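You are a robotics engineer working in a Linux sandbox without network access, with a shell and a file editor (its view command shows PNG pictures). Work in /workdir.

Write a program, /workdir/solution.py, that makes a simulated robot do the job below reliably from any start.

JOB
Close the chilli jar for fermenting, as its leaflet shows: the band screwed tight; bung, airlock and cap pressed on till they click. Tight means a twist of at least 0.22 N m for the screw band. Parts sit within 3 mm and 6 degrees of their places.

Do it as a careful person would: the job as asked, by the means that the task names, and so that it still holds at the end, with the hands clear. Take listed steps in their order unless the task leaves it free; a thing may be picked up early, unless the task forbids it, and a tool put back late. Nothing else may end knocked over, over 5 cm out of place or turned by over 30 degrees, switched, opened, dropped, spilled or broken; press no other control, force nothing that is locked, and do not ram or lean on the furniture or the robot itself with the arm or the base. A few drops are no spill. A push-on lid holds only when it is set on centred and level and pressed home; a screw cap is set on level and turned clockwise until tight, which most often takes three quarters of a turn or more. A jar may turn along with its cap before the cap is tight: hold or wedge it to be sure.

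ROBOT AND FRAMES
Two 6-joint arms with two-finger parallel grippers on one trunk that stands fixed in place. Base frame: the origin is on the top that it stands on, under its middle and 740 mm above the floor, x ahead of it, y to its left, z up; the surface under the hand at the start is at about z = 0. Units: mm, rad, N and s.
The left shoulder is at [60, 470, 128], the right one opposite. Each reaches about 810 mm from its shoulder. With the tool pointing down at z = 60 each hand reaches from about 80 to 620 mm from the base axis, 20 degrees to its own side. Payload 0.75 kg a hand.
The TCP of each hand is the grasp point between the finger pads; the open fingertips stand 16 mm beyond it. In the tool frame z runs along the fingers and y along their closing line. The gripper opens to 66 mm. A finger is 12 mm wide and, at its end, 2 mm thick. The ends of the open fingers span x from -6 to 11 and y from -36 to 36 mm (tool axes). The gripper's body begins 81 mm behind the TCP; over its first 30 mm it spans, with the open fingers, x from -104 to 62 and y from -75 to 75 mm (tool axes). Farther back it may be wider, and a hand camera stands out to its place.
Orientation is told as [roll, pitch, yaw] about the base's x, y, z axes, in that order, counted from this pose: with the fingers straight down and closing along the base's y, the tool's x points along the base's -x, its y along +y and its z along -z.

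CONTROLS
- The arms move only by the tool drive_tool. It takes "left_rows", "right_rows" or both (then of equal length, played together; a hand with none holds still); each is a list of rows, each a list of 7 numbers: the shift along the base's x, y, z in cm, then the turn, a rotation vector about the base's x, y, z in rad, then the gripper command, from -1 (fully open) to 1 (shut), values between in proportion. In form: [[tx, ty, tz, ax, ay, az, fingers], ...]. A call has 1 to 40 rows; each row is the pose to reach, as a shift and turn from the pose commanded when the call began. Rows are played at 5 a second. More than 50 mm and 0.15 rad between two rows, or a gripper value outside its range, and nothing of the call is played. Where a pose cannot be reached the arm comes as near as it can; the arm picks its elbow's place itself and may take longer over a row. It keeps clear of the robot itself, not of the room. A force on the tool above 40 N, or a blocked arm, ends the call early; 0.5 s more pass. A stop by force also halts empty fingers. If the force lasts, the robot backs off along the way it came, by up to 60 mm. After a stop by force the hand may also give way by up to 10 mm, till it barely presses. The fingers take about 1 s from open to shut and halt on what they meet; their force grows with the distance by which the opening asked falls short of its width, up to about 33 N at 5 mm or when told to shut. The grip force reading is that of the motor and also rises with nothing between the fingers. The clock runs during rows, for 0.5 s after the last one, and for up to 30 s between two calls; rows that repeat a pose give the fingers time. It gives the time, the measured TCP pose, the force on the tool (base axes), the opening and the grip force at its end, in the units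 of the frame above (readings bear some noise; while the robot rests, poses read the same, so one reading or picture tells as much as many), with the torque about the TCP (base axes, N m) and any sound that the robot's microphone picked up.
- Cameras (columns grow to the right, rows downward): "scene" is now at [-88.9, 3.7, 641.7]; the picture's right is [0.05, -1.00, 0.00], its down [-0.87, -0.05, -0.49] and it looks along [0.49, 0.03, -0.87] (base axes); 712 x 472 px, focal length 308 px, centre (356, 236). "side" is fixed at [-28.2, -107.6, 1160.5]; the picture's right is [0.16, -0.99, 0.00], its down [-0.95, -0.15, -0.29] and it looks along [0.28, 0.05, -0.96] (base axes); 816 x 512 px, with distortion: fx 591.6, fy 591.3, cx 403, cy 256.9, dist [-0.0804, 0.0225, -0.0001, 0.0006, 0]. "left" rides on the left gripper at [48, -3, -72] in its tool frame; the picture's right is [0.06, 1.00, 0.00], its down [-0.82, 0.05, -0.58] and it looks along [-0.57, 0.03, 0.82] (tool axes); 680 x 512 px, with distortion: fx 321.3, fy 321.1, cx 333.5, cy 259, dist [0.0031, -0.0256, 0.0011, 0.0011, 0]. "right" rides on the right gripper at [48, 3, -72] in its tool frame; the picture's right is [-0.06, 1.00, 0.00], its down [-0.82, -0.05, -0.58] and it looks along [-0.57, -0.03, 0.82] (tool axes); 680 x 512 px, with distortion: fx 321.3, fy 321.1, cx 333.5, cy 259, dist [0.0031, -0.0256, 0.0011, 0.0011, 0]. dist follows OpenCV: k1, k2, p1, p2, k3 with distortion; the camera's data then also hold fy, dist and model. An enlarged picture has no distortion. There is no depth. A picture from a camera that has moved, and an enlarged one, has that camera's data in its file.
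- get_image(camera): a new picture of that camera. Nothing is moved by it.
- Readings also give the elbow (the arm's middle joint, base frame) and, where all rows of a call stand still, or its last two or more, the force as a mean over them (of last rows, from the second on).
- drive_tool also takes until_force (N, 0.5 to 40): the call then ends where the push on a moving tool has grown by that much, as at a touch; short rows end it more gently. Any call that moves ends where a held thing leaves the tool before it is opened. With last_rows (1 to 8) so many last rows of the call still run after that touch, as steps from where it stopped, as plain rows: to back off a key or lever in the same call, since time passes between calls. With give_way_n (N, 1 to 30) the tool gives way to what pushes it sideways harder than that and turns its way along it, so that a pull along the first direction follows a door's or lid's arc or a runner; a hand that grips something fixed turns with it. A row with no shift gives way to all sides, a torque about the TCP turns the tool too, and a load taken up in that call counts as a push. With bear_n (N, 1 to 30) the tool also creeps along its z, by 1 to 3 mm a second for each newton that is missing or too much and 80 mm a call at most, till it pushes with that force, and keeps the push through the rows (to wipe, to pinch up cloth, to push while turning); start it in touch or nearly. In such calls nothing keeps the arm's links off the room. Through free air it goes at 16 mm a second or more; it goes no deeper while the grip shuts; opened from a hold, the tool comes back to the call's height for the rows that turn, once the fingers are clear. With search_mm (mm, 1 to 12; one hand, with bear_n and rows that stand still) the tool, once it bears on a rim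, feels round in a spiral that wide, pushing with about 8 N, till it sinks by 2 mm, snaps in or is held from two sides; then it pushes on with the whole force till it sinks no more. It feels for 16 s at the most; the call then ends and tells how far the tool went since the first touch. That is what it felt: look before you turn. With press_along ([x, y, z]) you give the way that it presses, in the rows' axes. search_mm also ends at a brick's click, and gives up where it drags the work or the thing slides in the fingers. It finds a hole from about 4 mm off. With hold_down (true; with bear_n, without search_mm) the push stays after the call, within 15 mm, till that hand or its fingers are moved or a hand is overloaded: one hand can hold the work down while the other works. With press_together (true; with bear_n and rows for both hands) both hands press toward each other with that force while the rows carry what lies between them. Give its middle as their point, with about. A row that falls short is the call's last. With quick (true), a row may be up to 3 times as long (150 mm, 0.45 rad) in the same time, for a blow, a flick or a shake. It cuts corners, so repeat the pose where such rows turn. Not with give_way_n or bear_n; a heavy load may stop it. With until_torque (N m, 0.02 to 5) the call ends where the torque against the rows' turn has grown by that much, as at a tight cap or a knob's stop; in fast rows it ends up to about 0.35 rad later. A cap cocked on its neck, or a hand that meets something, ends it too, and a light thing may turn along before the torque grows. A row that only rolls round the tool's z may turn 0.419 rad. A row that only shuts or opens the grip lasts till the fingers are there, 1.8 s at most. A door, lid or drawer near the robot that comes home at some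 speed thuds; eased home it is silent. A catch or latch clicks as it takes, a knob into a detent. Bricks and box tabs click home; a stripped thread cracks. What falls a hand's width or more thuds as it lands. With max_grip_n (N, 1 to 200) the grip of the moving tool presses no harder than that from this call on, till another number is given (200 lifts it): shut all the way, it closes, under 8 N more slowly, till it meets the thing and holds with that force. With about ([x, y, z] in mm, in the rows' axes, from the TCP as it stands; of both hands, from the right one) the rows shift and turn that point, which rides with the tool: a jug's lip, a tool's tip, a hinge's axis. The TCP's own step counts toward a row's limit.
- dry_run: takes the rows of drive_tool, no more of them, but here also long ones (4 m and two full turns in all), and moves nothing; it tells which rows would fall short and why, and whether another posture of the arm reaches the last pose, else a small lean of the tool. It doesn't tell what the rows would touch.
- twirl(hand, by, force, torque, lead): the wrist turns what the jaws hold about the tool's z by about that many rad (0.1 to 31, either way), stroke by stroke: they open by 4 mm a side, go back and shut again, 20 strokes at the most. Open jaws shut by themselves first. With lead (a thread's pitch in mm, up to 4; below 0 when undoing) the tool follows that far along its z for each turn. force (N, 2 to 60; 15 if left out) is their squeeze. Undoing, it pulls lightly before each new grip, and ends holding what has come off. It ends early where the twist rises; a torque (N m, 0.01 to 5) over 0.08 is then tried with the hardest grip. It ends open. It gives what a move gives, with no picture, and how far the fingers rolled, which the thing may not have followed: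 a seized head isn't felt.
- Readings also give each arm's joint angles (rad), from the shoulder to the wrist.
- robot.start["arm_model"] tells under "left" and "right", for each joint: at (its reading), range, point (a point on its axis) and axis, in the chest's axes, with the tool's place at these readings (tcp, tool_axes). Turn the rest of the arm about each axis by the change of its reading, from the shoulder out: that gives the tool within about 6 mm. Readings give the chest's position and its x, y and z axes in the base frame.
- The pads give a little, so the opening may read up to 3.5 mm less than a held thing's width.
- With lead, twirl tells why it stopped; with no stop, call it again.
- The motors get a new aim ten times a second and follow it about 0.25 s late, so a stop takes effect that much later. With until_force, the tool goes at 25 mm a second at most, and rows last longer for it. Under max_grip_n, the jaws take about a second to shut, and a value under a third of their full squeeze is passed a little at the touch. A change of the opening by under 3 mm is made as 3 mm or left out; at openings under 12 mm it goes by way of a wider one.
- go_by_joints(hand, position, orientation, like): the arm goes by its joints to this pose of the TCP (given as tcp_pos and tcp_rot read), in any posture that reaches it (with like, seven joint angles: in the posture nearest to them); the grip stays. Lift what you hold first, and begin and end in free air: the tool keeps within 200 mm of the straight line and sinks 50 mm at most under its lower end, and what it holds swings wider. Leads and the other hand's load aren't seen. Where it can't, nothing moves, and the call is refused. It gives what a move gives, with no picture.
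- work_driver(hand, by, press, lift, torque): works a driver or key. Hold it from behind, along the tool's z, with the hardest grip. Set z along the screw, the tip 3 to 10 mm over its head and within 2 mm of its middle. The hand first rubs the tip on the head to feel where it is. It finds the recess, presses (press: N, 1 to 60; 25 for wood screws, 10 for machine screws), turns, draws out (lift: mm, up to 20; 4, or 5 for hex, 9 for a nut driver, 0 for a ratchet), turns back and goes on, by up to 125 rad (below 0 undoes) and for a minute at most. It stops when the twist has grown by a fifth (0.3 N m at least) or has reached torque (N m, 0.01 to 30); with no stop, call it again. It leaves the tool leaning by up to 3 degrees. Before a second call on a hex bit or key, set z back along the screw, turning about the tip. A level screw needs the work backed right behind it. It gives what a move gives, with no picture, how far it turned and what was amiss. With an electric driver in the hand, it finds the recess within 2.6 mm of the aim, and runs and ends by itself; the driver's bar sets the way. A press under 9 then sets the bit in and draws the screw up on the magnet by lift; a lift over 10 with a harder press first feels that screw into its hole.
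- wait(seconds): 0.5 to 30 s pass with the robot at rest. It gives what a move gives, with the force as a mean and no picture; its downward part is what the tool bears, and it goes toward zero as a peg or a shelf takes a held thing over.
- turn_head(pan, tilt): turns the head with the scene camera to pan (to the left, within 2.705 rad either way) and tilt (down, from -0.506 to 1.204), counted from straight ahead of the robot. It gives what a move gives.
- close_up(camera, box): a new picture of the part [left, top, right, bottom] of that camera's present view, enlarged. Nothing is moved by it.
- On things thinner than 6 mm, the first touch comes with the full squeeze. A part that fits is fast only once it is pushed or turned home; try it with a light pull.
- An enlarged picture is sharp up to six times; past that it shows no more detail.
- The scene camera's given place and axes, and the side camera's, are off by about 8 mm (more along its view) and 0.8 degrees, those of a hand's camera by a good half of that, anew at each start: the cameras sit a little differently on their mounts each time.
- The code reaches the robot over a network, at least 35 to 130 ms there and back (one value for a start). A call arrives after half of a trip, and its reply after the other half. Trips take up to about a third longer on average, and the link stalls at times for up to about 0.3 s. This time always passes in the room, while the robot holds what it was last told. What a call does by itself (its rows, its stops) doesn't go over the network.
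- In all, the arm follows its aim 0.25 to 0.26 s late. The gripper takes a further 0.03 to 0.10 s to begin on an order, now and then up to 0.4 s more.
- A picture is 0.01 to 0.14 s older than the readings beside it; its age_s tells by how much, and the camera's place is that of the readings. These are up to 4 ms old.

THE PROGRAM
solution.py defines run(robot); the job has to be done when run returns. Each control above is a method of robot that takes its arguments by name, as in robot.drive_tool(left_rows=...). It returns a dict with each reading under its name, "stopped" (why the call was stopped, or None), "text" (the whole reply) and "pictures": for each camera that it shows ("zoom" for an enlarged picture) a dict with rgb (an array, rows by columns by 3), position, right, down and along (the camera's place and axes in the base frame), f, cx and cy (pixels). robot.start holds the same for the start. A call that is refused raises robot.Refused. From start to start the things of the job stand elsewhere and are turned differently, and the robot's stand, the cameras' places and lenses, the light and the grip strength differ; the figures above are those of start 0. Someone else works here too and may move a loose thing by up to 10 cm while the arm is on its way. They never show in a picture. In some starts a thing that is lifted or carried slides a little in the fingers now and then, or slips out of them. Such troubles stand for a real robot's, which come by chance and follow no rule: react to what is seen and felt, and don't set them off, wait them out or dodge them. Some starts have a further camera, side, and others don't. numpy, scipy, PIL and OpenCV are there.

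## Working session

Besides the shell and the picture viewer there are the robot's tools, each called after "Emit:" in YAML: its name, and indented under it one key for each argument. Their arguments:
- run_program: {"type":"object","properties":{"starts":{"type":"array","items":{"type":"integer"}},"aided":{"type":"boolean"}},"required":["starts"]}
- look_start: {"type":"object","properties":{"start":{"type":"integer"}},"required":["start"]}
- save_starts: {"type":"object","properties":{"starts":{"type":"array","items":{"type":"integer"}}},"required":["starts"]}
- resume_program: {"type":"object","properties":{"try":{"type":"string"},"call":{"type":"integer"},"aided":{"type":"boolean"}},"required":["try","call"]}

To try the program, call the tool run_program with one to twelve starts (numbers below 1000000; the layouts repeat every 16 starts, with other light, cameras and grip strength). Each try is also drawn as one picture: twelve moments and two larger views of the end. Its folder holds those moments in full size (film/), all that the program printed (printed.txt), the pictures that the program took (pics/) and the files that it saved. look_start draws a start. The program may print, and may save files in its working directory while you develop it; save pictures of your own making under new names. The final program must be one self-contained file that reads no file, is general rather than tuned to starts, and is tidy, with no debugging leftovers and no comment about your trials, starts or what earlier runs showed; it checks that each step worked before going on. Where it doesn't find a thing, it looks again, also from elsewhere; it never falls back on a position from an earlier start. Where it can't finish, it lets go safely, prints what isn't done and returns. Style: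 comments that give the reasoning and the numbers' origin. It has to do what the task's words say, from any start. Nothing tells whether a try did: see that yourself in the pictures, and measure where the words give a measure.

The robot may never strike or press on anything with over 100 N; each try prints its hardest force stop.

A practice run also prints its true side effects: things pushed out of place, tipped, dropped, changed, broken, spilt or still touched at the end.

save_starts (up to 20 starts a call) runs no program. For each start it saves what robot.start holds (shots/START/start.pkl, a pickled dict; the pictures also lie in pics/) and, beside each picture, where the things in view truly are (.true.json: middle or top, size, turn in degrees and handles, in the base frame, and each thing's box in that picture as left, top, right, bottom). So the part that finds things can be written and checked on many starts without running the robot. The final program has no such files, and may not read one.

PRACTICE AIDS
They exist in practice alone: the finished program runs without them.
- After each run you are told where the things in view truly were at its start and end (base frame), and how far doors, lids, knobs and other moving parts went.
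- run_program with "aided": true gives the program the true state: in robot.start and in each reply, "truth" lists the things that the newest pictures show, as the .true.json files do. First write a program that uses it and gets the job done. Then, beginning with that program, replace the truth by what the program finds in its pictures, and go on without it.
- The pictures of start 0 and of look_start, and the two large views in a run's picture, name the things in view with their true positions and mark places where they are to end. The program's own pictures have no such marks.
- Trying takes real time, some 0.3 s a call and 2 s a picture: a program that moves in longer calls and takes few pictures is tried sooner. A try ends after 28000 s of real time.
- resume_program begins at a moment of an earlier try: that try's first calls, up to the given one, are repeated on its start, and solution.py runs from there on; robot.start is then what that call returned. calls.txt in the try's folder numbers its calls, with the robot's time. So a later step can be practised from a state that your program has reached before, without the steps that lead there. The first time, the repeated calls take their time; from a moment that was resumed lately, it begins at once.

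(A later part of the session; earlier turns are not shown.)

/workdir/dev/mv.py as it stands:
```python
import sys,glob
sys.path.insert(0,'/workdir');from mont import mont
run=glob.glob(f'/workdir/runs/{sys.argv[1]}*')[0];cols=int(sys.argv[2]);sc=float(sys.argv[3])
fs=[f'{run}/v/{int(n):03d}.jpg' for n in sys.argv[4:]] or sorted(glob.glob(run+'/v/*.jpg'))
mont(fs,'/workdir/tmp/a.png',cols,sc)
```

```bash
cd /workdir && cat src/h_hands.py
```

```text
# ---------------------------------------------------------------- looking, picking and putting down

class Hands:
    """Both arms at the bench. One works at a time; the other waits above its own side."""

    def __init__(self, robot):
        self.robot, start = robot, robot.start
        sides = ('left', 'right')
        chains = {side: Chain(start['arm_model'][side], np.array(start['chest position'])) for side in sides}
        mounts = {side: inv(tool_reading(start, side)) @ camera_pose(start['pictures'][side]) for side in sides}
        self.survey = Survey(chains, mounts)
        self.arms = [Arm(robot, side, self.survey) for side in sides]
        self.bench = Bench(self.survey, self.arms)
        robot.turn_head(pan=0.15, tilt=1.1)  # the table between the arms fills the picture
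        self.head = robot.get_image(camera='scene')['pictures']['scene']

    # ---- getting about

    def travel(self, arm, T):
        """Go by way of the air above the jar; before coming down near it, see that it is still in its place."""
        jar = self.bench.jar
        *over, goal = self.bench.room().route(arm, self.survey.joints(arm.side, T))
        if jar.pose is not None and norm((T - jar.pose)[:2, 3]) < 280 and arm.chain.tool(over[-1])[2, 3] > T[2, 3] + 25:
            arm.travel(over)
            over, view = [], self.head_view(jar.corners(margin=60))
            if view.shows(jar.corners(), jar.shape).mean() > 0.7:
                self.measure(view, jar)
        arm.travel([*over, goal])

    def park(self, arm):
        T = pose(DOWNWARD, arm.chain.shoulder + [240, 0, 190])
        if norm(arm.tool[:3, 3] - T[:3, 3]) > 60:
            self.travel(arm, T)

    def use(self, arm):
        for other in self.arms:
            if other is not arm:
                self.park(other)

    def calibrate(self, arm):
        """Look at the parts from differently turned and leaned poses, then at the hand's own fingers."""
        self.use(arm)
        arm.open_to(66)
        spots = np.array([thing.middle for thing in self.bench.standing() if thing.mark is not None])
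        near = spots[np.argsort(norm(spots - arm.chain.shoulder, axis=1))[:5]]
        aim = (near.mean(0) + spots[0]) / 2 * [1, 1, 0]  # the first is the jar, where precision counts most
        out = unit((aim - arm.chain.shoulder) * [1, 1, 0])
        for yaw, lean in np.roll([(-1.5, 0.15), (0, -0.3), (0, 0.15), (1.5, 0.15)], len(arm.mishaps), axis=0):
            R = rot(Z * (np.arctan2(out[1], out[0]) + yaw)) @ rot(Y * lean) @ DOWNWARD
            sightline = R @ unit([-0.35, 0, 1])
            poses = np.array([pose(R, aim + sightline * height / sightline[2] - R @ HAND_CAMERA - out * nearer)
                              for nearer in (0, 30, -30, 60, -60, 90, -90, 130, -130, 180, 240) for height in (250, 290, 330)])
            q = self.survey.joints(arm.side, poses)
            good = (arm.chain.spare(q) > 0.05) & (self.bench.room().clearance(arm, q, 66) > 40)
            if good.any():
                self.travel(arm, poses[good.argmax()])
                self.bench.sight(arm.look())
        arm.open_to(30)
        fingers = Fingers(arm.width)
        view = arm.look(apply(arm.tool, fingers.edges(None)[0] * [1.2, 1.2, 1] + Z * 4))
        view.blocked[:] = 0
        found = fit(view, fingers, slide(view, fingers, arm.tool, 5)[1], [2.5] * 3 + [0.02] * 3)
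        # Sound sightings agree nearly all, a dozen or more; a landmark that has been moved leads the rest astray.
        sound = found.support > 0.35 and self.survey.accord(arm.side) >= 5
        if sound:
            self.survey.add_fingers(view, found)
        else:
            self.survey.unlearn(arm.side)
        self.bench.adjust(view)
        self.bench.take_stock(self.head_views(TILES))
        if not sound:
            raise Trouble("the %s hand's pictures do not agree" % arm.side)
        return True

    def lookout(self, arm, spot, distances=(220, 280, 350, 450)):
        """Cost and tool pose for a look at this spot from above, well clear of everything."""
        options = [(distance / 100 + 2 * abs(lean - 0.3), R, distance) for distance in distances for lean in (0.3, 0.55, 0, -0.3)
                   for R in SPINS[::2, :3, :3] @ rot(Y * lean) @ DOWNWARD]
        poses = np.array([pose(R, spot - R @ (HAND_CAMERA + unit([-0.6, 0, 0.8]) * distance)) for _, R, distance in options])
        q = self.survey.joints(arm.side, poses)
        room, eyes = self.bench.room(), apply(poses, HAND_CAMERA[None])
        sightlines = spot + (eyes - spot) * np.linspace(0.25, 1, 12)[:, None]
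        good = (arm.chain.spare(q) > 0.05) & (room.clearance(arm, q, 66) > 35) & (poses[:, 2, 3] > room.overhead)
        cost = np.array([option[0] for option in options]) + 0.3 * np.abs(q - arm.q).sum(1)
        cost += 3 * (room.gap(sightlines, np.full(12, 10.0)) < 0)
        return np.where(good, cost, np.inf).min(), poses[np.where(good, cost, np.inf).argmin()]

    def look_down(self, spot):
        """Bring the handiest free arm's camera over this spot."""
        cost, T, arm = min(((*self.lookout(arm, spot), arm) for arm in self.arms if not arm.held), key=lambda each: each[0])
        if cost < np.inf:
            self.use(arm)
            arm.open_to(66)
            self.travel(arm, T)
            return arm

    # ---- finding

    def head_view(self, points):
        """An enlarged picture of these points from the head, with the arms marked as blocked."""
        box = frame_box(self.head, View(self.head, 'scene', None).project(points))
        picture = self.robot.close_up(camera='scene', box=box)['pictures']['zoom']
        view = self.bench.furnish(View(picture, 'scene', camera_pose(picture)))
        for arm in self.arms:
            for centre, radius in zip(*arm_balls(arm, arm.q, arm.width, arm.load)):
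                pixel = np.clip(view.project(centre), -9999, 9999).astype(int).tolist()
                cv2.circle(view.blocked, pixel, int(min((radius + 8) * view.scale(centre), 999)), 1, -1)
        return view

    def head_views(self, spots):
        """Pictures of 310 x 370 mm of the table around each spot, with the arms out of the way."""
        for arm in self.arms:
            self.park(arm)
        return [self.head_view(np.array(list(itertools.product((x - 155, x + 155), (y - 185, y + 185), [20]))))
                for x, y in spots]

    def find(self, thing):
        """Search ever more widely for a thing whose place is not known, and look at it from near by."""
        def in_views(views, **limits):
            return self.bench.recognise(views, thing, **limits) and self.inspect(thing)

        def from_hand(spot):
            arm = self.look_down(np.r_[spot, 0])
            return arm and in_views([arm.look()])

        last = [] if thing.former is None else [thing.former[:2]]
        if not (last and in_views(self.head_views(last), reach=150, least=0.2) or in_views(self.head_views(TILES))
                or thing.carried and self.find_on_jar(thing) or any(map(from_hand, last + TILES))):
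            raise Trouble('the %s is nowhere to be seen' % thing.name)

    def find_on_jar(self, thing):
        """A part that has left the fingers may have come down on the jar."""
        jar = self.bench.jar
        arm = self.look_down(jar.pose[:3, 3] + Z * thing.part.rim)
        view = arm and arm.look(jar.corners(margin=35))
        return arm and self.bench.on_jar(view, thing, self.measure(view, jar), 0.4)

    def inspect(self, thing):
        """Make sure from near by that a doubtful find is the part, and of how it lies."""
        arm = not thing.sure and self.look_down(thing.middle)
        if arm:
            spot, view = thing.middle, arm.look(thing.corners(margin=35))
            self.bench.sight(view)
            self.bench.forget(thing)
            if not self.bench.recognise([view], thing, 70):
                thing.mistaken.append(spot)
        return thing.pose is not None

    def measure(self, view, thing, slack=3.0):
        """The thing's pose in this view; if it is not where it was, it is noted as moved."""
        bench = self.bench
        found = bench.sight(view).get(thing) or bench.track(view, thing, slack)
        if not found or likeness(view, thing.shape, found.pose) < 0.12:
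            (bench.forget if thing is bench.jar else bench.doubt)(thing)  # only a part may have been a shadow
            raise Trouble('the %s is not where it was' % thing.name)
        return bench.settled(thing, found)

    # ---- choosing hand and grasp

    def cheapest(self, arm, stations, width, room, handicap=0):
        """Cost and first pose of the best of several alternatives; stations are the tool poses that each passes."""
        q = self.survey.joints(arm.side, np.array(stations))
        spare = arm.chain.spare(q).min(0)
        cost = np.full(len(spare), np.inf)
        good = spare > 0.02
        if good.any():
            gap = room.clearance(arm, q[:, good], width).min(0)
            cost[good] = np.where(gap > 2, 30 / np.maximum(gap, 1), np.inf) + 0.3 / (spare[good] + 0.1)
            cost[good] += 0.25 * np.abs(q[0, good, 5]) + 0.5 * np.abs(q[0, good, 3])
            # What has gone wrong once is tried another way.
            cost += handicap + 2 * sum(norm(q[0] - mishap, axis=1) < 0.5 for mishap in arm.mishaps)
        return cost.min(), stations[0][cost.argmin()]

    def grasps(self, thing, T):
        """The ways to take the thing at the pose T: for each arm and each lean of the tool to its axis, the best."""
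        bench, part = self.bench, thing.part
        room = bench.room(thing, *([bench.jar, *bench.fitted()] if thing.aloft else []))
        slope = np.degrees(angle(T[:3, 2], Z))
        level = T[2, 3] - thing.shape.depth(np.radians(slope))
        # The fingers close along a level line, or 15 degrees off it if the hand is in a tight spot.
        slant = np.abs((T @ SPINS)[:, 2, 1])
        starts, handicap = (T @ SPINS)[slant < 0.3], 15 * slant[slant < 0.3]
        for arm, lean in itertools.product(self.arms, range(-180, 180, 10)):
            R = rot(Y * np.radians(lean)) @ DOWNWARD
            if slope < 30 and abs(lean) <= part.lean:
                width, tip = part.width, Z * (part.grip + 0.06 * abs(lean))
                tip = tip + Y * (thing.shape.radius - width / 2) * (thing.name == 'seal')
            elif part.waist and abs(abs(lean) - slope) < 55:
                width, tip = part.waist[1], Z * part.waist[0] + R[:, 2] * min(thing.shape.height / 5, 6)
                # The fingertip is 10 mm wide; leaning, its corner has to stay off the table.
                low = apply(T, tip[None])[0, 2] - level - 5 * np.sin(np.radians(abs(abs(lean) - slope)))
                tip = tip - R[:, 2] * max(1.5 - low, 0)
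            else:
                continue
            # The band will turn with the wrist, so its axis is the tool's own.
            hold = inv(pose(R, tip - R @ (TIP * (Z if thing.name == 'band' else 1))))
            tools = starts @ inv(hold)
            stations = [tools, tools @ pose(origin=-Z * 70), shifted(tools, Z * 35)]
            cost, tool = self.cheapest(arm, stations, opening(width), room, handicap)
            if cost < np.inf:
                yield Grasp(cost + 0.06 * min(abs(lean), 45) + 0.01 * abs(lean), arm, hold, width, tool)

    def placing(self, grasp, goals, rise, room):
        """Cost and tool pose for setting a part, held so, at the best of these goals."""
        tools = goals @ inv(grasp.hold)
        return self.cheapest(grasp.arm, [tools, shifted(tools, Z * rise)], min(grasp.width + 8, Arm.WIDEST), room)

    # ---- picking

    def approach(self, thing, grasp):
        """Come near in two steps, measuring the thing anew at each; return the tool pose that takes it."""
        arm, tool = grasp.arm, grasp.tool
        self.use(arm)
        arm.open_to(66)
        self.travel(arm, tool @ pose(origin=-Z * 70))
        for back in (30, 17):
            view = arm.look(thing.corners(margin=8) if back < 30 else None)
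            T, planned = self.measure(view, thing, back / 2), tool @ grasp.hold
            if back < 30 and self.bench.turned_over(view, thing, T):
                raise Trouble('the %s lies the other way round' % thing.name)
            if thing.perched or abs(T[2, 2]) < 0.87:
                tool = turned(tool, swing(planned[:3, 2], T[:3, 2]), planned[:3, 3])
            tool = shifted(tool, T[:3, 3] - planned[:3, 3])
            if back < 30:
                arm.open_to(opening(grasp.width))
            arm.go(tool @ pose(origin=-Z * back), back / 20)
        return tool

    def pick(self, thing, grasp):
        arm = grasp.arm
        tool = self.approach(thing, grasp)
        arm.go(tool @ pose(origin=-Z * 6), 1.5)
        arm.go(shifted(tool, Z * 1.5), 0.8)
        arm.lower(tool)
        arm.squeeze(thing.part.squeeze)
        if not 0.5 * grasp.width < arm.width < grasp.width + 4:
            raise Trouble('the fingers have not closed on the %s' % thing.name)
        arm.held, arm.hold, arm.span, arm.fumbles = thing, grasp.hold, grasp.width, 0
        thing.mark, thing.carried, thing.perched = None, True, False
        arm.go(shifted(arm.tool, Z * 35), 5)

    def see_hold(self, arm, view):
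        """Measure how the part really sits between the fingers; it may have slid across their line, or swung about it."""
        def refit(guess, reach):
            return fit(view, shape, slide(view, shape, guess, reach, line)[1], [2, 0.8, 2, 0.08, 0.08])

        shape, held, line = arm.held.shape, arm.tool @ arm.hold, arm.tool[:3, 1]
        self.bench.furnish(view)
        pivot = apply(arm.tool, TIP[None] - Z * 3)[0]
        # A slide along the line of sight changes only its size in the picture, so several depths are tried.
        fits = [refit(held, 0), *(refit(shifted(held, unit(pivot - view.eye) * depth), 8) for depth in range(-9, 10, 3))]
        # Against a busy background any pose finds edges, so one far from the last has to be clearly the better.
        found = max(fits, key=lambda each: each.support - 0.015 * norm((each.pose - held)[:3, 3]) if each.share else -1)
        if found.support < 0.4:
            swung = max((refit(turned(held, line * turn, pivot), 15) for turn in (0, -0.25, 0.25, -0.5, 0.5, -0.8, 0.8)),
                        key=lambda each: each.support)
            found = swung if swung.support > found.support + 0.15 else found
        if found.support > 0.25:
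            arm.hold = inv(arm.tool) @ found.pose
            self.bench.furnish(view)
            if angle(found.pose[:3, 2], held[:3, 2]) > 0.2:
                raise Trouble('the %s has swung in the fingers' % arm.held.name)
        return found.support > 0.25

    def aligned(self, arm, tool, origin, axis=Z):
        """The tool pose near this one that puts the held part's origin and axis here."""
        T = tool @ arm.hold
        return shifted(turned(tool, swing(T[:3, 2], axis), T[:3, 3]), origin - T[:3, 3])

    def let_go(self, arm):
        """Open by 4 mm a side, or to 14 mm (below 12 the gripper goes by way of a wider opening), and draw back."""
        arm.relax()
        arm.held = None
        arm.open_to(max(arm.span + 8, 14))
        arm.go(arm.tool @ pose(origin=-Z * 40), 5)

    def put_down(self, arm, tool, rest):
        """Set the held part on the table, in the pose rest."""
        thing = arm.held
        self.travel(arm, shifted(tool, Z * 35))
        self.see_hold(arm, arm.look(thing.corners(arm.tool @ arm.hold, 8)))
        tool = self.aligned(arm, tool, rest[:3, 3], rest[:3, 2])
        arm.go(shifted(tool, Z * 7), 1.5)
        arm.lower(tool)
        self.bench.set_down(thing, rest, 0, doubt=3)
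        self.let_go(arm)

    def recover(self):
        """After a mishap: note what has been lost, and get the fingers clear of what they were at."""
        for arm in self.arms:
            if arm.held and arm.empty:
                arm.held.former = (arm.tool @ arm.hold)[:3, 3] * [1, 1, 0]
                self.bench.forget(arm.held)
                arm.held = None
            arm.fumbles += 1
            arm.mishaps.append(arm.q)
            arm.relax()
            if not arm.held and arm.grip == 1:
                arm.open_to(max(arm.width + 8, 14))
            if arm.tool[2, 3] < self.bench.room().overhead + 40:
                arm.glide(shifted(arm.tool, Z * 40) if arm.held else arm.tool @ pose(origin=-Z * 40))


HAND_CAMERA = np.array([48.0, 0, -72])  # in the tool frame
TILES = list(itertools.product((150, 380), (115, 400, -170)))  # middles of overlapping pictures of the table


def opening(width):
    return min(width + 18, Arm.WIDEST)
```

```bash
cd /workdir && cat src/e_arm.py src/f_room.py; cat dev/hooks.py dev/xd.py dev/sum.sh dev/lg.sh
```

```text
# ---------------------------------------------------------------- moving one arm

def tool_reading(reply, side):
    axes = Rotation.from_euler('xyz', reply[side + '_tcp_rot']).as_matrix() @ DOWNWARD
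    return pose(axes, np.array(reply[side + '_tcp_pos']))


Grasp = namedtuple('Grasp', 'cost arm hold width tool')  # hold: the part's pose in the tool frame


class Arm:
    """Moves the true tool along true paths, through joints that stick."""

    # A joint follows its aim only once the aim leads by this much (found by stepping to and fro).
    STICTION = np.array([4.5, 8.5, 7.5, 2.0, 2.5, 4.0]) / 1000
    DROOP = np.array([0, 14, 11, 0, 0, 0]) / 1000  # and gravity holds it this far past its aim
    STIFFNESS = np.array([43, 265, 227, 10, 37, 10.4])  # N m per rad between a joint and its aim
    WIDEST = 66.0

    def __init__(self, robot, side, survey):
        self.robot, self.side, self.survey, self.chain = robot, side, survey, survey.chains[side]
        self.lead = np.zeros(6)  # how far each joint's aim is ahead of it, within its stiction
        self.strain = np.zeros(6)  # and how much farther, while the tool pushes on something
        self.q = self.chain.solve(tool_reading(robot.start, side))
        self.grip, self.gripped = -1.0, 0.0  # the gripper's command, and its opening when it last took hold
        self.held, self.hold = None, None  # the thing in the fingers, and its pose in the tool frame
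        self.span = 0.0  # its width there, unsqueezed
        self.clicks = 0  # push fits heard to take, less those heard to come loose again
        self.fumbles, self.mishaps = 0, []  # mishaps in this hold, and the joint angles of all so far
        self.note(robot.start)

    @property
    def tool(self):
        return self.survey.tool(self.side, self.q)

    @property
    def grasp(self):
        return Grasp(0, self, self.hold, self.span, self.tool)

    @property
    def load(self):
        """The held thing as balls in the tool frame."""
        return np.c_[self.held.corners(self.hold), np.full(16, 2.0)] if self.held else np.zeros((0, 4))

    @property
    def empty(self):
        """Fingers that have lost their thing close; on a soft one they only creep by a little."""
        return self.width < 0.5 * self.gripped

    def note_joints(self, q):
        self.lead = np.clip(self.lead - (q - self.q), -self.STICTION, self.STICTION)
        self.q = q

    def note(self, reply):
        self.note_joints(self.chain.solve(tool_reading(reply, self.side)))
        self.width = reply[self.side + '_grip_width']
        self.force = np.array(reply.get(self.side + '_mean force', reply[self.side + '_wrist_force']))
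        self.torque = np.array(reply[self.side + '_torque'])
        heard = str(reply.get('heard'))
        self.clicks += heard.count('click') + heard.count('snap') - heard.count('pop')

    def drive(self, rows, **options):
        """rows: shifts in mm and rotation vectors."""
        rows = [[*map(float, row[:3] / 10), *map(float, row[3:]), float(self.grip)] for row in np.array(rows, float)]
        try:
            reply = self.robot.drive_tool(**{self.side + '_rows': rows}, **options)
        except self.robot.Refused as refusal:
            reply = {**self.robot.wait(seconds=0.5), 'stopped': str(refusal)}
        self.note(reply)
        return reply

    def play(self, path, push=None, **options):
        """Run through these joint angles, one a row, with each aim leading its joint's motion.

        With push (a force), the aims are set off as far as the joints will give under that force,
        so that the tool presses that way and no other.
        """
        start, lead, aims = self.q, self.lead, []
        origin = self.chain.tool(start + lead + self.strain - self.DROOP)
        strain = np.zeros(6) if push is None else self.levers() @ push / self.STIFFNESS
        for k, (q, step) in enumerate(zip(path, np.diff([start, *path], axis=0) + (strain - self.strain) / len(path))):
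            lead = lead + (np.sign(step) * self.STICTION - lead) * np.minimum(np.abs(step) / 0.0008, 1) ** 2
            aims.append(q + lead + self.strain + (strain - self.strain) * (k + 1) / len(path) - self.DROOP)
        aim, aims = aims[-1], self.chain.tool(aims + aims[-1:])
        self.lead = lead + path[-1] - start  # note() takes off what the joints really did
        reply = self.drive(np.c_[aims[:, :3, 3] - origin[:3, 3], rotvec(aims[:, :3, :3] @ origin[:3, :3].T)], **options)
        # A joint that has come along is at the edge of its stiction, whatever the sums say.
        dragged = (np.abs(self.q - start) > 0.004) & (np.abs(lead) > 0.99 * self.STICTION)
        self.lead = np.where(dragged, lead, self.lead)
        self.strain = np.zeros(6) if push is None or reply['stopped'] else aim + self.DROOP - self.q - self.lead
        return reply

    def levers(self):
        """How far the TCP moves for each joint, in metres per rad."""
        return (self.chain.tool(self.q + 1e-4 * np.eye(6)) - self.chain.tool(self.q))[:, :3, 3] * 10

    def spaced(self, corners, pace):
        """Joint angles along a polyline, at most pace mm and 0.1 rad of the tool's motion apart."""
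        fine = np.vstack([np.linspace(a, b, 30) for a, b in zip(corners, corners[1:])])
        T = self.chain.tool(fine)
        turns = norm(rotvec(T[1:, :3, :3] @ np.swapaxes(T[:-1, :3, :3], 1, 2)), axis=1)
        rows = np.r_[0, np.cumsum(np.maximum(norm(np.diff(T[:, :3, 3], axis=0), axis=1) / pace, turns / 0.1) + 1e-9)]
        n = int(rows[-1]) + 1
        # The first and last rows are half as long, for a soft start and stop.
        marks = np.r_[(np.arange(n) + 0.5) * rows[-1] / n, rows[-1]]
        return np.stack([np.interp(marks, rows, joint) for joint in fine.T], 1)

    def travel(self, corners):
        """Go through free air. A call lands some 4 % of its length off, so a long way ends with a short call."""
        path = self.spaced([self.q, *corners], 35)
        ends = [*range(20, len(path) - 4, 20), *([len(path) - 3] if len(path) > 6 else [])]
        for piece in np.split(path, ends):
            self.demand(self.play(self.spaced([self.q, piece[0]], 25)[:-1].tolist() + piece.tolist()))

    def glide(self, T, pace=15.0, **options):
        """One straight move of the true tool to the pose T."""
        here = self.tool
        shift, turn = T[:3, 3] - here[:3, 3], rotvec(T[:3, :3] @ here[:3, :3].T)
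        n = int(max(norm(shift) / pace, norm(turn) / 0.08, 4 * ('push' in options or self.strain.any()))) + 1
        share = np.arange(1, n + 1)[:, None] / n
        poses = pose(rot(share * turn) @ here[:3, :3], here[:3, 3] + share * shift)
        return self.play(self.survey.joints(self.side, poses), **options)

    def miss(self, T):
        """How far the tool is from T: sideways and in height (mm), and turned (rad)."""
        off = T[:3, 3] - self.tool[:3, 3]
        return norm(off[:2]), abs(off[2]), norm(rotvec(T[:3, :3] @ self.tool[:3, :3].T))

    def go(self, T, within=2.0, pace=15.0):
        for _ in range(5):
            self.demand(self.glide(T, pace))
            sideways, height, turn = self.miss(T)
            if sideways < within and height < within + 0.5 and turn < 0.01 + 0.005 * within:
                return
        if max(sideways, height) > within + 3:
            raise Trouble('the %s arm does not get to its pose' % self.side)

    def lower(self, T, push=0.0):
        """Sink to T from above, 4 mm at a time, so that a touch stays gentle; return the height that is left."""
        heights = [self.tool[2, 3] - T[2, 3]]
        while heights[-1] > 0.6 and (len(heights) < 3 or heights[-3] - heights[-1] > 1):
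            self.demand(self.glide(shifted(T, Z * max(heights[-1] - 4, 0)), 5, push=-Z * push))
            heights.append(self.tool[2, 3] - T[2, 3])
        return heights[-1]

    def nestle(self, T, radius):
        """Circle twice about T under a light push, so that a part that rests on an edge slips in."""
        turns = np.linspace(0, 4 * np.pi, 19)[1:]
        around = spin(Z, turns)[..., 0] * radius * np.minimum(np.minimum(turns, turns[-1] - turns) / 2, 1)[:, None]
        height = max(self.tool[2, 3] - T[2, 3] - 2, 0)
        self.demand(self.play(self.survey.joints(self.side, shifted(T, around + Z * height)), -Z * 2))

    def bear(self, T, push, drop=0.4):
        """Push down with this force; the tool keeps to T but for its height, which is the work's."""
        return self.glide(shifted(T, Z * (self.tool[2, 3] - T[2, 3] - drop)), 4, push=-Z * push)

    def relax(self):
        """Bring each aim back to its joint; a strained arm would spring aside when the fingers open."""
        if self.strain.any():
            origin, aim = self.chain.tool(np.array([self.q + self.lead + self.strain, self.q]) - self.DROOP)
            self.lead, self.strain = np.zeros(6), np.zeros(6)
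            self.drive(np.outer([0.25, 0.5, 0.75, 1, 1], np.r_[(aim - origin)[:3, 3], rotvec(aim[:3, :3] @ origin[:3, :3].T)]))

    def demand(self, reply):
        if self.held and self.empty:
            raise Trouble('the %s has left the fingers' % self.held.name)
        if reply['stopped']:
            raise Trouble('the %s arm was stopped: %s' % (self.side, reply['stopped']))

    def open_to(self, width):
        self.grip = np.clip(1 - 2 * width / self.WIDEST, -1, 1)
        return self.drive(np.zeros((2, 6)))

    def squeeze(self, force):
        self.grip = 1.0
        self.drive(np.zeros((4, 6)), max_grip_n=force)
        self.gripped = self.width

    def look(self, points=None):
        """A picture from this hand; an enlarged one if there are points to frame."""
        if points is None:
            picture = self.robot.get_image(camera=self.side)['pictures'][self.side]
        else:
            lens = self.robot.start['pictures'][self.side]
            local = apply(inv(self.survey.camera(self.side, self.q)), points)
            box = frame_box(lens, [lens['cx'], lens['cy']] + lens['f'] * local[:, :2] / np.maximum(local[:, 2:], 1))
            picture = self.robot.close_up(camera=self.side, box=box)['pictures']['zoom']
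        self.note_joints(self.chain.solve(camera_pose(picture) @ inv(self.survey.mounts[self.side])))
        view = View(picture, self.side, self.q)
        view.pose = self.survey.camera(self.side, self.q)
        Fingers(self.width).cover(view, self.tool)
        return view


def frame_box(lens, pixels):
    """A box of the picture's own proportions around these pixels, enlarging five times at most."""
    size = np.array(lens['rgb'].shape[1::-1])
    low, high = np.clip(pixels.min(0), 0, size), np.clip(pixels.max(0), 0, size)
    half = np.clip(((high - low) / size).max(), 0.2, 1) * size / 2
    middle = np.clip((low + high) / 2, half, size - half)
    return [int(v) for v in (*(middle - half), *(middle + half))]


# ---------------------------------------------------------------- keeping clear of things

def hand_balls(width):
    """The hand as balls (x, y, z, radius) in the tool frame; the body's size is the robot's own figure."""
    balls = []
    for back in (0, 6, 12, 20, 30, 42, 54, 66, 80):
        corners = finger_section(width, back)
        corners = np.vstack([corners, (corners + np.roll(corners, 1, 0)) / 2])
        balls += [[*corner * [1, side, 1], back / 20] for corner in corners for side in (-1, 1)]
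    for x, y in itertools.product(np.linspace(-92, 50, 8), np.linspace(-63, 63, 7)):
        balls.append([x, y, -93, 18])
    balls += [[48, 0, -80, 22], [-85, 0, -125, 35], [40, 0, -125, 35], [-35, 0, -125, 45], [0, 0, -160, 45]]
    return np.array(balls)


def arm_balls(arm, q, width, load):
    """Centres and radii of the balls of the hand, its load and the forearm at these joint angles."""
    elbow, wrist, T = arm.chain.links(q, arm.survey.flaws[arm.side][6:])
    balls = np.vstack([hand_balls(width), load])
    forearm = wrist[..., None, :] + np.linspace(0, 1, 7)[:, None] * (elbow - wrist)[..., None, :]
    return np.concatenate([apply(T, balls[:, :3]), forearm], -2), np.r_[balls[:, 3], np.full(7, 40.0)]


class Room:
    """Upright posts (x, y, radius, top) that stand for everything on the table."""

    # The robot's own mast, leaning back from its foot.
    MAST = [(10, 0, 58, 20), (5, 0, 28, 80), (-15, 0, 28, 180), (-40, 0, 28, 300), (-70, 0, 30, 700)]

    def __init__(self, posts, far, sides, overhead):
        self.posts, self.far, self.sides = self.MAST + posts, far, sides
        self.overhead = overhead  # a hand above this height passes over the jar, wherever that stands

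    def gap(self, centres, radii):
        """The least gap between any of these balls and the room, over the last axis."""
        x, y, z = np.moveaxis(centres, -1, 0)
        # Beyond the parts stand things that were not surveyed: leaflets ahead, which lean back, and other work at the sides.
        gaps = [np.maximum(self.far + np.minimum(0.45 * z, 45) - x, z - 290),
                np.maximum(np.minimum(y - self.sides[0], self.sides[1] - y), z - 100)]
        gaps.append(np.where(radii > 2, z - 4, 6 * z + 3))  # only a fingertip may come right down to the table
        least = np.min(gaps, 0)
        for px, py, radius, top in self.posts:
            out, up = np.hypot(x - px, y - py) - radius, z - top
            least = np.minimum(least, np.where((out > 0) & (up > 0), np.hypot(out, up), np.maximum(out, up)))
        return (least - radii).min(-1)

    def clearance(self, arm, q, width, load=np.zeros((0, 4))):
        """The least gap of the arm at these joint angles, to the room and to its own stand."""
        centres, radii = arm_balls(arm, q, width, load)
        own_stand = norm(centres[..., :-7, :2] - arm.chain.shoulder[:2], axis=-1) - radii[:-7] - 60
        return np.minimum(self.gap(centres, radii), own_stand.min(-1))

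    def raised(self, arm, q, higher=0, ahead=0):
        """Joint angles with the same tool axes, but the whole hand overhead, and drawn in where the arm is too short."""
        _, wrist, T = arm.chain.links(q)
        centres, radii = arm_balls(arm, q, arm.width, arm.load)
        to = wrist - arm.chain.shoulder + [ahead, 0, max(self.overhead + higher - (centres[:, 2] - radii).min(), 0)]
        to[:2] *= min(1, np.sqrt(max(585 ** 2 - to[2] ** 2, 1)) / norm(to[:2]))
        return arm.chain.solve(shifted(T, arm.chain.shoulder + to - wrist))

    def route(self, arm, goal):
        """The corners of a way to these joint angles: up, over and down."""
        ends = self.clearance(arm, np.array([arm.q, goal]), arm.width, arm.load)
        best = (-np.inf, None)
        for ahead, higher in itertools.product((0, 50, -50, 110), range(0, 200, 30)):
            corners = [self.raised(arm, arm.q, higher, ahead), self.raised(arm, goal, higher, ahead), goal]
            path = arm.spaced([arm.q, *corners], 12)
            # The margin is 20 mm, but for the first and last steps, which start from the ends' own gaps.
            steps = np.arange(len(path))
            need = np.minimum(20, np.minimum(ends[0] - 2 + steps, ends[1] - 2 + steps[::-1]))
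            slack = (self.clearance(arm, path, arm.width, arm.load) - need).min()
            if arm.chain.spare(path).min() > -0.3 and slack > best[0]:
                best = (slack, corners)
            if best[0] >= 0:
                break
        if best[0] < -12:
            raise Trouble('there is no clear way for the %s arm' % arm.side)
        return best[1]



# ================= dev hooks
import os,re,json,pickle,time,traceback,io
from PIL import Image
np.set_printoptions(precision=2,suppress=True,linewidth=220)
START=int(re.search(r'start(\d+)',os.getcwd()).group(1)) if 'start' in os.getcwd() else 0
LOG=open('log.txt','w',buffering=1)
def log(*a):print(*a,file=LOG)
class Spy:
    def __init__(s,r,n=0):s._r=r;s.start=r.start;s.Refused=r.Refused;s.n=n;s.t=r.start['time'];s.last=r.start
    def __getattr__(s,k):
        f=getattr(s._r,k)
        def g(**kw):
            r=f(**kw);s.n+=1;s.t=r.get('time',s.t)
            if 'time' in r:s.last=r
            if k in('drive_tool','twirl','wait'):
                h='left' if 'left_rows' in kw or kw.get('hand')=='left' else 'right'
                rows=kw.get(h+'_rows',[[0]*7]);o={a:b for a,b in kw.items() if 'rows' not in a or a=='last_rows'}
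                extra=[l for l in r['text'].split('\n') if 'allow a turn' not in l and not re.match(r'(time|left_|right_|chest|head|left joints|right joints)',l.strip())]
                log(f'  #{s.n} t{s.t:.0f} {h[0]} n{len(rows)}',np.array(rows[-1][:3])*10,o or '','p',r[h+'_tcp_pos'],'F',r[h+'_wrist_force'],'T',r[h+'_torque'],'w',r[h+'_grip_width'],r[h+'_grasp_force'],*extra,*[f'{a}={b}' for a,b in r.items() if not re.match('time|left|right|chest|head|text|pictures|stopped',a)])
            return r
        return g
_vi=View.__init__
SPY=[None];VIEWS=[]
def _init(self,picture,camera,stance):
    _vi(self,picture,camera,stance);self.n=SPY[0].n if SPY[0] else 0;self.drawn=[];self.picture=picture
    if stance is not None:flush();VIEWS.append(self)
View.__init__=_init
def flush():
    while VIEWS:
        v=VIEWS.pop();im=v.rgb.copy()
        for px,col in v.drawn:
            for p in px:cv2.circle(im,tuple(np.round(p*8).astype(int)),5,col,-1,cv2.LINE_AA,3)
        cv2.drawContours(im,cv2.findContours(v.blocked,cv2.RETR_LIST,cv2.CHAIN_APPROX_SIMPLE)[0],-1,(0,160,255),1)
        cv2.putText(im,str(v.n),(5,22),0,.8,(255,0,255),2)
        os.makedirs('v',exist_ok=True);Image.fromarray(im).save(f'v/{v.n:03d}.jpg',quality=88)
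        d=dict(camera=v.camera,stance=v.stance,pose=v.pose,blocked=np.packbits(v.blocked),solids=[(nm_(s),T) for s,T in v.solids],fits=getattr(v,'fits',[]))
        pickle.dump(d,open(f'v/{v.n:03d}.pkl','wb'))
NAMES={id(s):n for n,s in SHAPES.items()}
def nm_(s):return 'jar' if isinstance(s,Stack) else 'fill' if s is FILLING else NAMES.get(id(s),'fingers')
_fit=fit
def fit(view,shape,guess,sigma,*a,**k):
    f=_fit(view,shape,guess,sigma,*a,**k);nm=nm_(shape)
    if f.pose is not None:
        if f.support>.2:view.drawn.append((outline(view,shape,f.pose)[1][::2],(0,255,0)))
        view.fits=getattr(view,'fits',[])+[(nm,tuple(f))]
        log(f'  v{view.n} {nm} sup {f.support:.2f} sh {f.share:.2f} at',f.pose[:3,3].round(1),'ax',np.degrees(f.pose[:3,2]).round(1),'d',(f.pose-guess)[:3,3].round(1))
    else:log(f'  v{view.n} {nm} nofit')
    return f
class _P(pickle.Pickler):
    def persistent_id(s,o):
        if isinstance(o,Spy):return ('robot',)
        if isinstance(o,Stack):return ('stack',[(NAMES[id(a)],float(b)) for a,b in o.layers[1:]])
        if isinstance(o,Lathe):return ('shape',NAMES[id(o)])
        if isinstance(o,type) and o.__name__ in('Job','Bench','Arm','Thing','Survey','Chain','Grasp','Part','Fit'):return ('cls',o.__name__)
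class _AnyPart(tuple):
    def __new__(c,*a):return tuple.__new__(c,a)
class _U(pickle.Unpickler):
    def persistent_load(s,p):return SPY[0] if p[0]=='robot' else SHAPES[p[1]] if p[0]=='shape' else Stack([(SHAPES[a],b) for a,b in p[1]]) if p[0]=='stack' else _AnyPart if p[1]=='Part' else globals()[p[1]]
def save(name,job,**more):
    _P(open(f'ck_{name}.pkl','wb')).dump((SPY[0].n,SPY[0].start,job,more));log('CHECKPOINT',name,'call',SPY[0].n)
def restore(robot,path):
    SPY[0]=Spy(robot);n,start,job,more=_U(open('/workdir/runs/'+path,'rb')).load();SPY[0].n=n;SPY[0].start=start
    for t in job.bench.things.values():t.part=PARTS.get(t.name)
    for t in job.bench.things.values():vars(t).setdefault('bias',np.zeros(3))
    for a in job.arms:vars(a).setdefault('fumbles',0);vars(a).setdefault('mishaps',[])
    vars(job).setdefault('twists',[]);vars(job).setdefault('tilt',np.zeros(3));job.bench.restack();JOB[0]=job
    return job,more
def truth0():
    t=json.load(open(f'/workdir/shots/{START%16}/pics/000_scene.true.json'));return {x['name']:x for x in next(v for v in t.values() if isinstance(v,list))}
LONG={'jar':'chilli jar','weight':'stoneware weight','seal':'rubber seal','insert':'lid insert','band':'screw band','bung':'rubber bung','airlock':'airlock','float':'airlock float','cap':'airlock cap'}

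_tr=Trouble.__init__
def _ti(self,*a):Exception.__init__(self,*a);log('TROUBLE',*a)
Trouble.__init__=_ti
def state(job):
    for t in job.bench.things.values():log('   ',t.name,None if t.pose is None else (t.pose[:3,3].round(1),t.pose[:3,2].round(2)),t.level,t.sure,t.proud,t.home)

JOB=[None];STEP=[0]
def _wrap(cls,name,before=None,after=None):
    f=getattr(cls,name)
    def g(self,*a,**k):
        if before:before(self,*a,**k)
        r=f(self,*a,**k)
        if after:after(self,r,*a,**k)
        return r
    setattr(cls,name,g)
def _step(job,th):
    JOB[0]=job;save('%03d'%SPY[0].n,job);log('STEP',th.name,'t',SPY[0].t,'cpu',round(time.process_time()))
_wrap(Job,'next_step',_step)
_wrap(Job,'look_round',None,lambda j,r:state(j))
_wrap(Job,'pick',lambda j,t,g:log('PICK',t.name,g.arm.side,'cost',round(g.cost,1),'lean',round(np.degrees(angle(g.hold[:3,2],-Z))),'at',t.pose[:3,3].round(),t.pose[:3,2].round(2),'q',j.survey.joints(g.arm.side,g.tool)))
_wrap(Job,'set_on',lambda j,a,T:log('SETON',a.held.name,'q',j.survey.joints(a.side,T)))
_wrap(Job,'put_down',lambda j,a,T,R:log('PUTDOWN',a.held.name,R[:3,3].round(),R[:3,2].round(2)))
_wrap(Job,'find',lambda j,t:log('FIND',t.name,t.former),lambda j,r,t:log('FOUND',t.name,t.pose[:3,3].round(),t.pose[:3,2].round(2),t.level))
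_wrap(Job,'see_hold',lambda j,a,v:setattr(a,'h0',a.hold),lambda j,r,a,v:log('HOLD',a.held.name,r,'d',(a.hold-a.h0)[:3,3].round(1),'tilt',round(np.degrees(angle(a.hold[:3,2],a.h0[:3,2])),1),'w',a.width))
_wrap(Job,"aim",None,lambda j,r,a,_:log('AIM',r.round(1),'mark',j.bench.jar.pose[:3,3].round(1)))
_wrap(Arm,'lower',None,lambda a,r,T,*b:log('LOWER',(a.tool-T)[:3,3].round(1)))
_lk=likeness
def likeness(view,shape,T):
    r=_lk(view,shape,T);log(f'  v{view.n} {nm_(shape)} like {r:.2f}');return r
_run=run
def run(robot):
    try:
        if RESUME:
            job,more=restore(robot,RESUME)
            try:
                for name in PARTS:
                    if not job.bench.things[name].home:job.persist(job.next_step,job.bench.things[name])
                    if name==UPTO:break
            except Trouble as t:print('not done',name,t)
            for a in job.arms:job.withdraw(a)
        else:
            SPY[0]=Spy(robot);_run(SPY[0])
    except Exception:traceback.print_exc();log(traceback.format_exc())
    flush();log('END',SPY[0].t,'cpu',round(time.process_time()))
    import collections;print(dict(collections.Counter(l.strip()[8:] for l in open('log.txt') if l.startswith('TROUBLE'))))
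_wrap(Arm,'nestle',None,lambda a,r,T,rad:log('NESTLE',rad,(a.tool-T)[:3,3].round(1)))
_play=Arm.play;PLAYS=open('plays.pkl','wb')
def _pl(a,path,push=None,**o):
    d=dict(side=a.side,q0=a.q,l0=a.lead,s0=a.strain,path=np.array(path),push=push,held=a.held and a.held.name,who=traceback.extract_stack(limit=3)[0].name)
    r=_play(a,path,push,**o);d.update(n=SPY[0].n,q1=a.q,l1=a.lead,s1=a.strain,F=a.force,J=a.levers());pickle.dump(d,PLAYS);PLAYS.flush();return r
Arm.play=_pl

# experiment: each part is let fall once at an edge
DROPPED=set();_so=Job.set_on
def set_on(job,arm,tool):
    t=arm.held;B=job.bench
    if t.name not in DROPPED and t.name in DROPS:
        DROPPED.add(t.name);tgt,out=DROPS[t.name]
        if tgt=='holder':
            P=np.array([p for p in B.aids if p[3]==26]);c=np.r_[P[:,:2].mean(0),0];along=unit(np.r_[P[-1,:2]-P[0,:2],0]);d=np.cross(Z,along);d*=-np.sign(d[0]);spot=c+d*(25+out)+Z*26
        else:
            o=B.things[tgt];d=unit((B.jar.middle-o.middle)*[1,1,0]);spot=o.middle*[1,1,0]+d*(o.shape.radius+out)+Z*o.top
        goals=shifted(SPINS,spot+Z*12)@inv(arm.hold);cost,T=job.cheapest(arm,[goals],40,B.room(t))
        if cost<np.inf:
            job.travel(arm,T);arm.go(T,1.5);log('DROP',t.name,spot.round())
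            arm.open_to(66);arm.glide(shifted(arm.tool,Z*60));arm.grip=1;arm.drive(np.zeros((4,6)))
        else:log('NODROP',t.name)
    return _so(job,arm,tool)
Job.set_on=set_on
#!/bin/bash
# usage: sum.sh RUN  (twist, clicks and troubles of each try)
for d in /workdir/runs/$1_*; do echo -n "$(basename $d): "; grep -a "^twist" $d/log.txt | awk '{print $3}' | sort -n | awk '{v[NR]=$1} END{printf "twist n%d med %.2f top %.2f %.2f; ",NR,v[int((NR+1)/2)],v[NR-1],v[NR]}'; awk '/^STEP/{n=$2} /heard=.*snap|heard=.*click/{c[n]++} /^press/{v[n]=sprintf("%sN %.1f",$2,$3)} END{for(k in c)printf "%s x%d %s; ",k,c[k],v[k]}' $d/log.txt; grep -a -o "heard=.*" $d/log.txt | grep -v "snap\|None" | sort | uniq -c | tr -s ' ' | tr '\n' ' '; echo; done
#!/bin/bash
# usage: lg.sh RUN_startS  (summary lines of the log, with call numbers)
f=$(ls -d /workdir/runs/$1*|head -1)/log.txt
awk '/^  #/{n=$1} /^  v/{n=$1} !/^  v|^  #|CHECKPOINT/{print n,$0}' $f | sed -E 's/([0-9]\.[0-9]{2})[0-9]+/\1/g; s/ +/ /g; s/ cpu [0-9]+//' | cut -c1-150
```

```bash
cd /workdir && grep -a -n "^STEP\|TROUBLE\|DROP" runs/052_start110/log.txt | head -60; ls runs/052_start110 runs/052_start110/v | head -80
```

```text
2:STEP weight t 98.0 cpu 0
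29:STEP weight t 117.5 cpu 2
39:DROP weight [262.  72.  17.]
45:TROUBLE the weight has left the fingers
49:STEP weight t 136.2 cpu 2
698:TROUBLE neither hand can bring the weight nearer to its seat
701:STEP weight t 192.2 cpu 33
1336:TROUBLE neither hand can bring the weight nearer to its seat
1339:STEP weight t 250.6 cpu 64
2003:TROUBLE neither hand can bring the weight nearer to its seat
2006:STEP weight t 309.9 cpu 96
2631:TROUBLE neither hand can bring the weight nearer to its seat
2634:STEP weight t 364.4 cpu 124
3284:TROUBLE neither hand can bring the weight nearer to its seat
3287:STEP weight t 422.6 cpu 156
3923:TROUBLE neither hand can bring the weight nearer to its seat
3926:STEP weight t 482.1 cpu 187
4570:TROUBLE neither hand can bring the weight nearer to its seat
4573:STEP weight t 543.8 cpu 220
5216:TROUBLE neither hand can bring the weight nearer to its seat
5219:STEP weight t 603.0 cpu 250
5855:TROUBLE neither hand can bring the weight nearer to its seat
5858:STEP weight t 659.6 cpu 279
6509:TROUBLE neither hand can bring the weight nearer to its seat
6512:STEP weight t 711.4 cpu 305
7168:TROUBLE neither hand can bring the weight nearer to its seat
runs/052_start110:
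calls.txt
ck_052.pkl
ck_068.pkl
ck_079.pkl
ck_101.pkl
ck_123.pkl
ck_146.pkl
ck_168.pkl
ck_190.pkl
ck_213.pkl
ck_236.pkl
ck_259.pkl
ck_281.pkl
ck_303.pkl
film
film.png
log.txt
pics
plays.pkl
printed.txt
solution.py
v

runs/052_start110/v:
055.jpg
055.pkl
057.jpg
057.pkl
059.jpg
059.pkl
071.jpg
071.pkl
082.jpg
082.pkl
083.jpg
083.pkl
084.jpg
084.pkl
085.jpg
085.pkl
086.jpg
086.pkl
087.jpg
087.pkl
088.jpg
088.pkl
092.jpg
092.pkl
096.jpg
096.pkl
100.jpg
100.pkl
105.jpg
105.pkl
106.jpg
106.pkl
107.jpg
107.pkl
108.jpg
108.pkl
109.jpg
109.pkl
110.jpg
110.pkl
111.jpg
111.pkl
115.jpg
115.pkl
119.jpg
119.pkl
122.jpg
122.pkl
127.jpg
127.pkl
128.jpg
128.pkl
129.jpg
129.pkl
130.jpg
```

```bash
cd /workdir && ls runs/052_start110/film && python3 dev/mv.py 052_start110 3 0.6 71 82 92 96 100 115
```

```text
00_0s.png
01_37s.png
02_64s.png
03_94s.png
04_120s.png
05_165s.png
06_197s.png
07_284s.png
08_359s.png
09_482s.png
10_608s.png
11_773s.png
```

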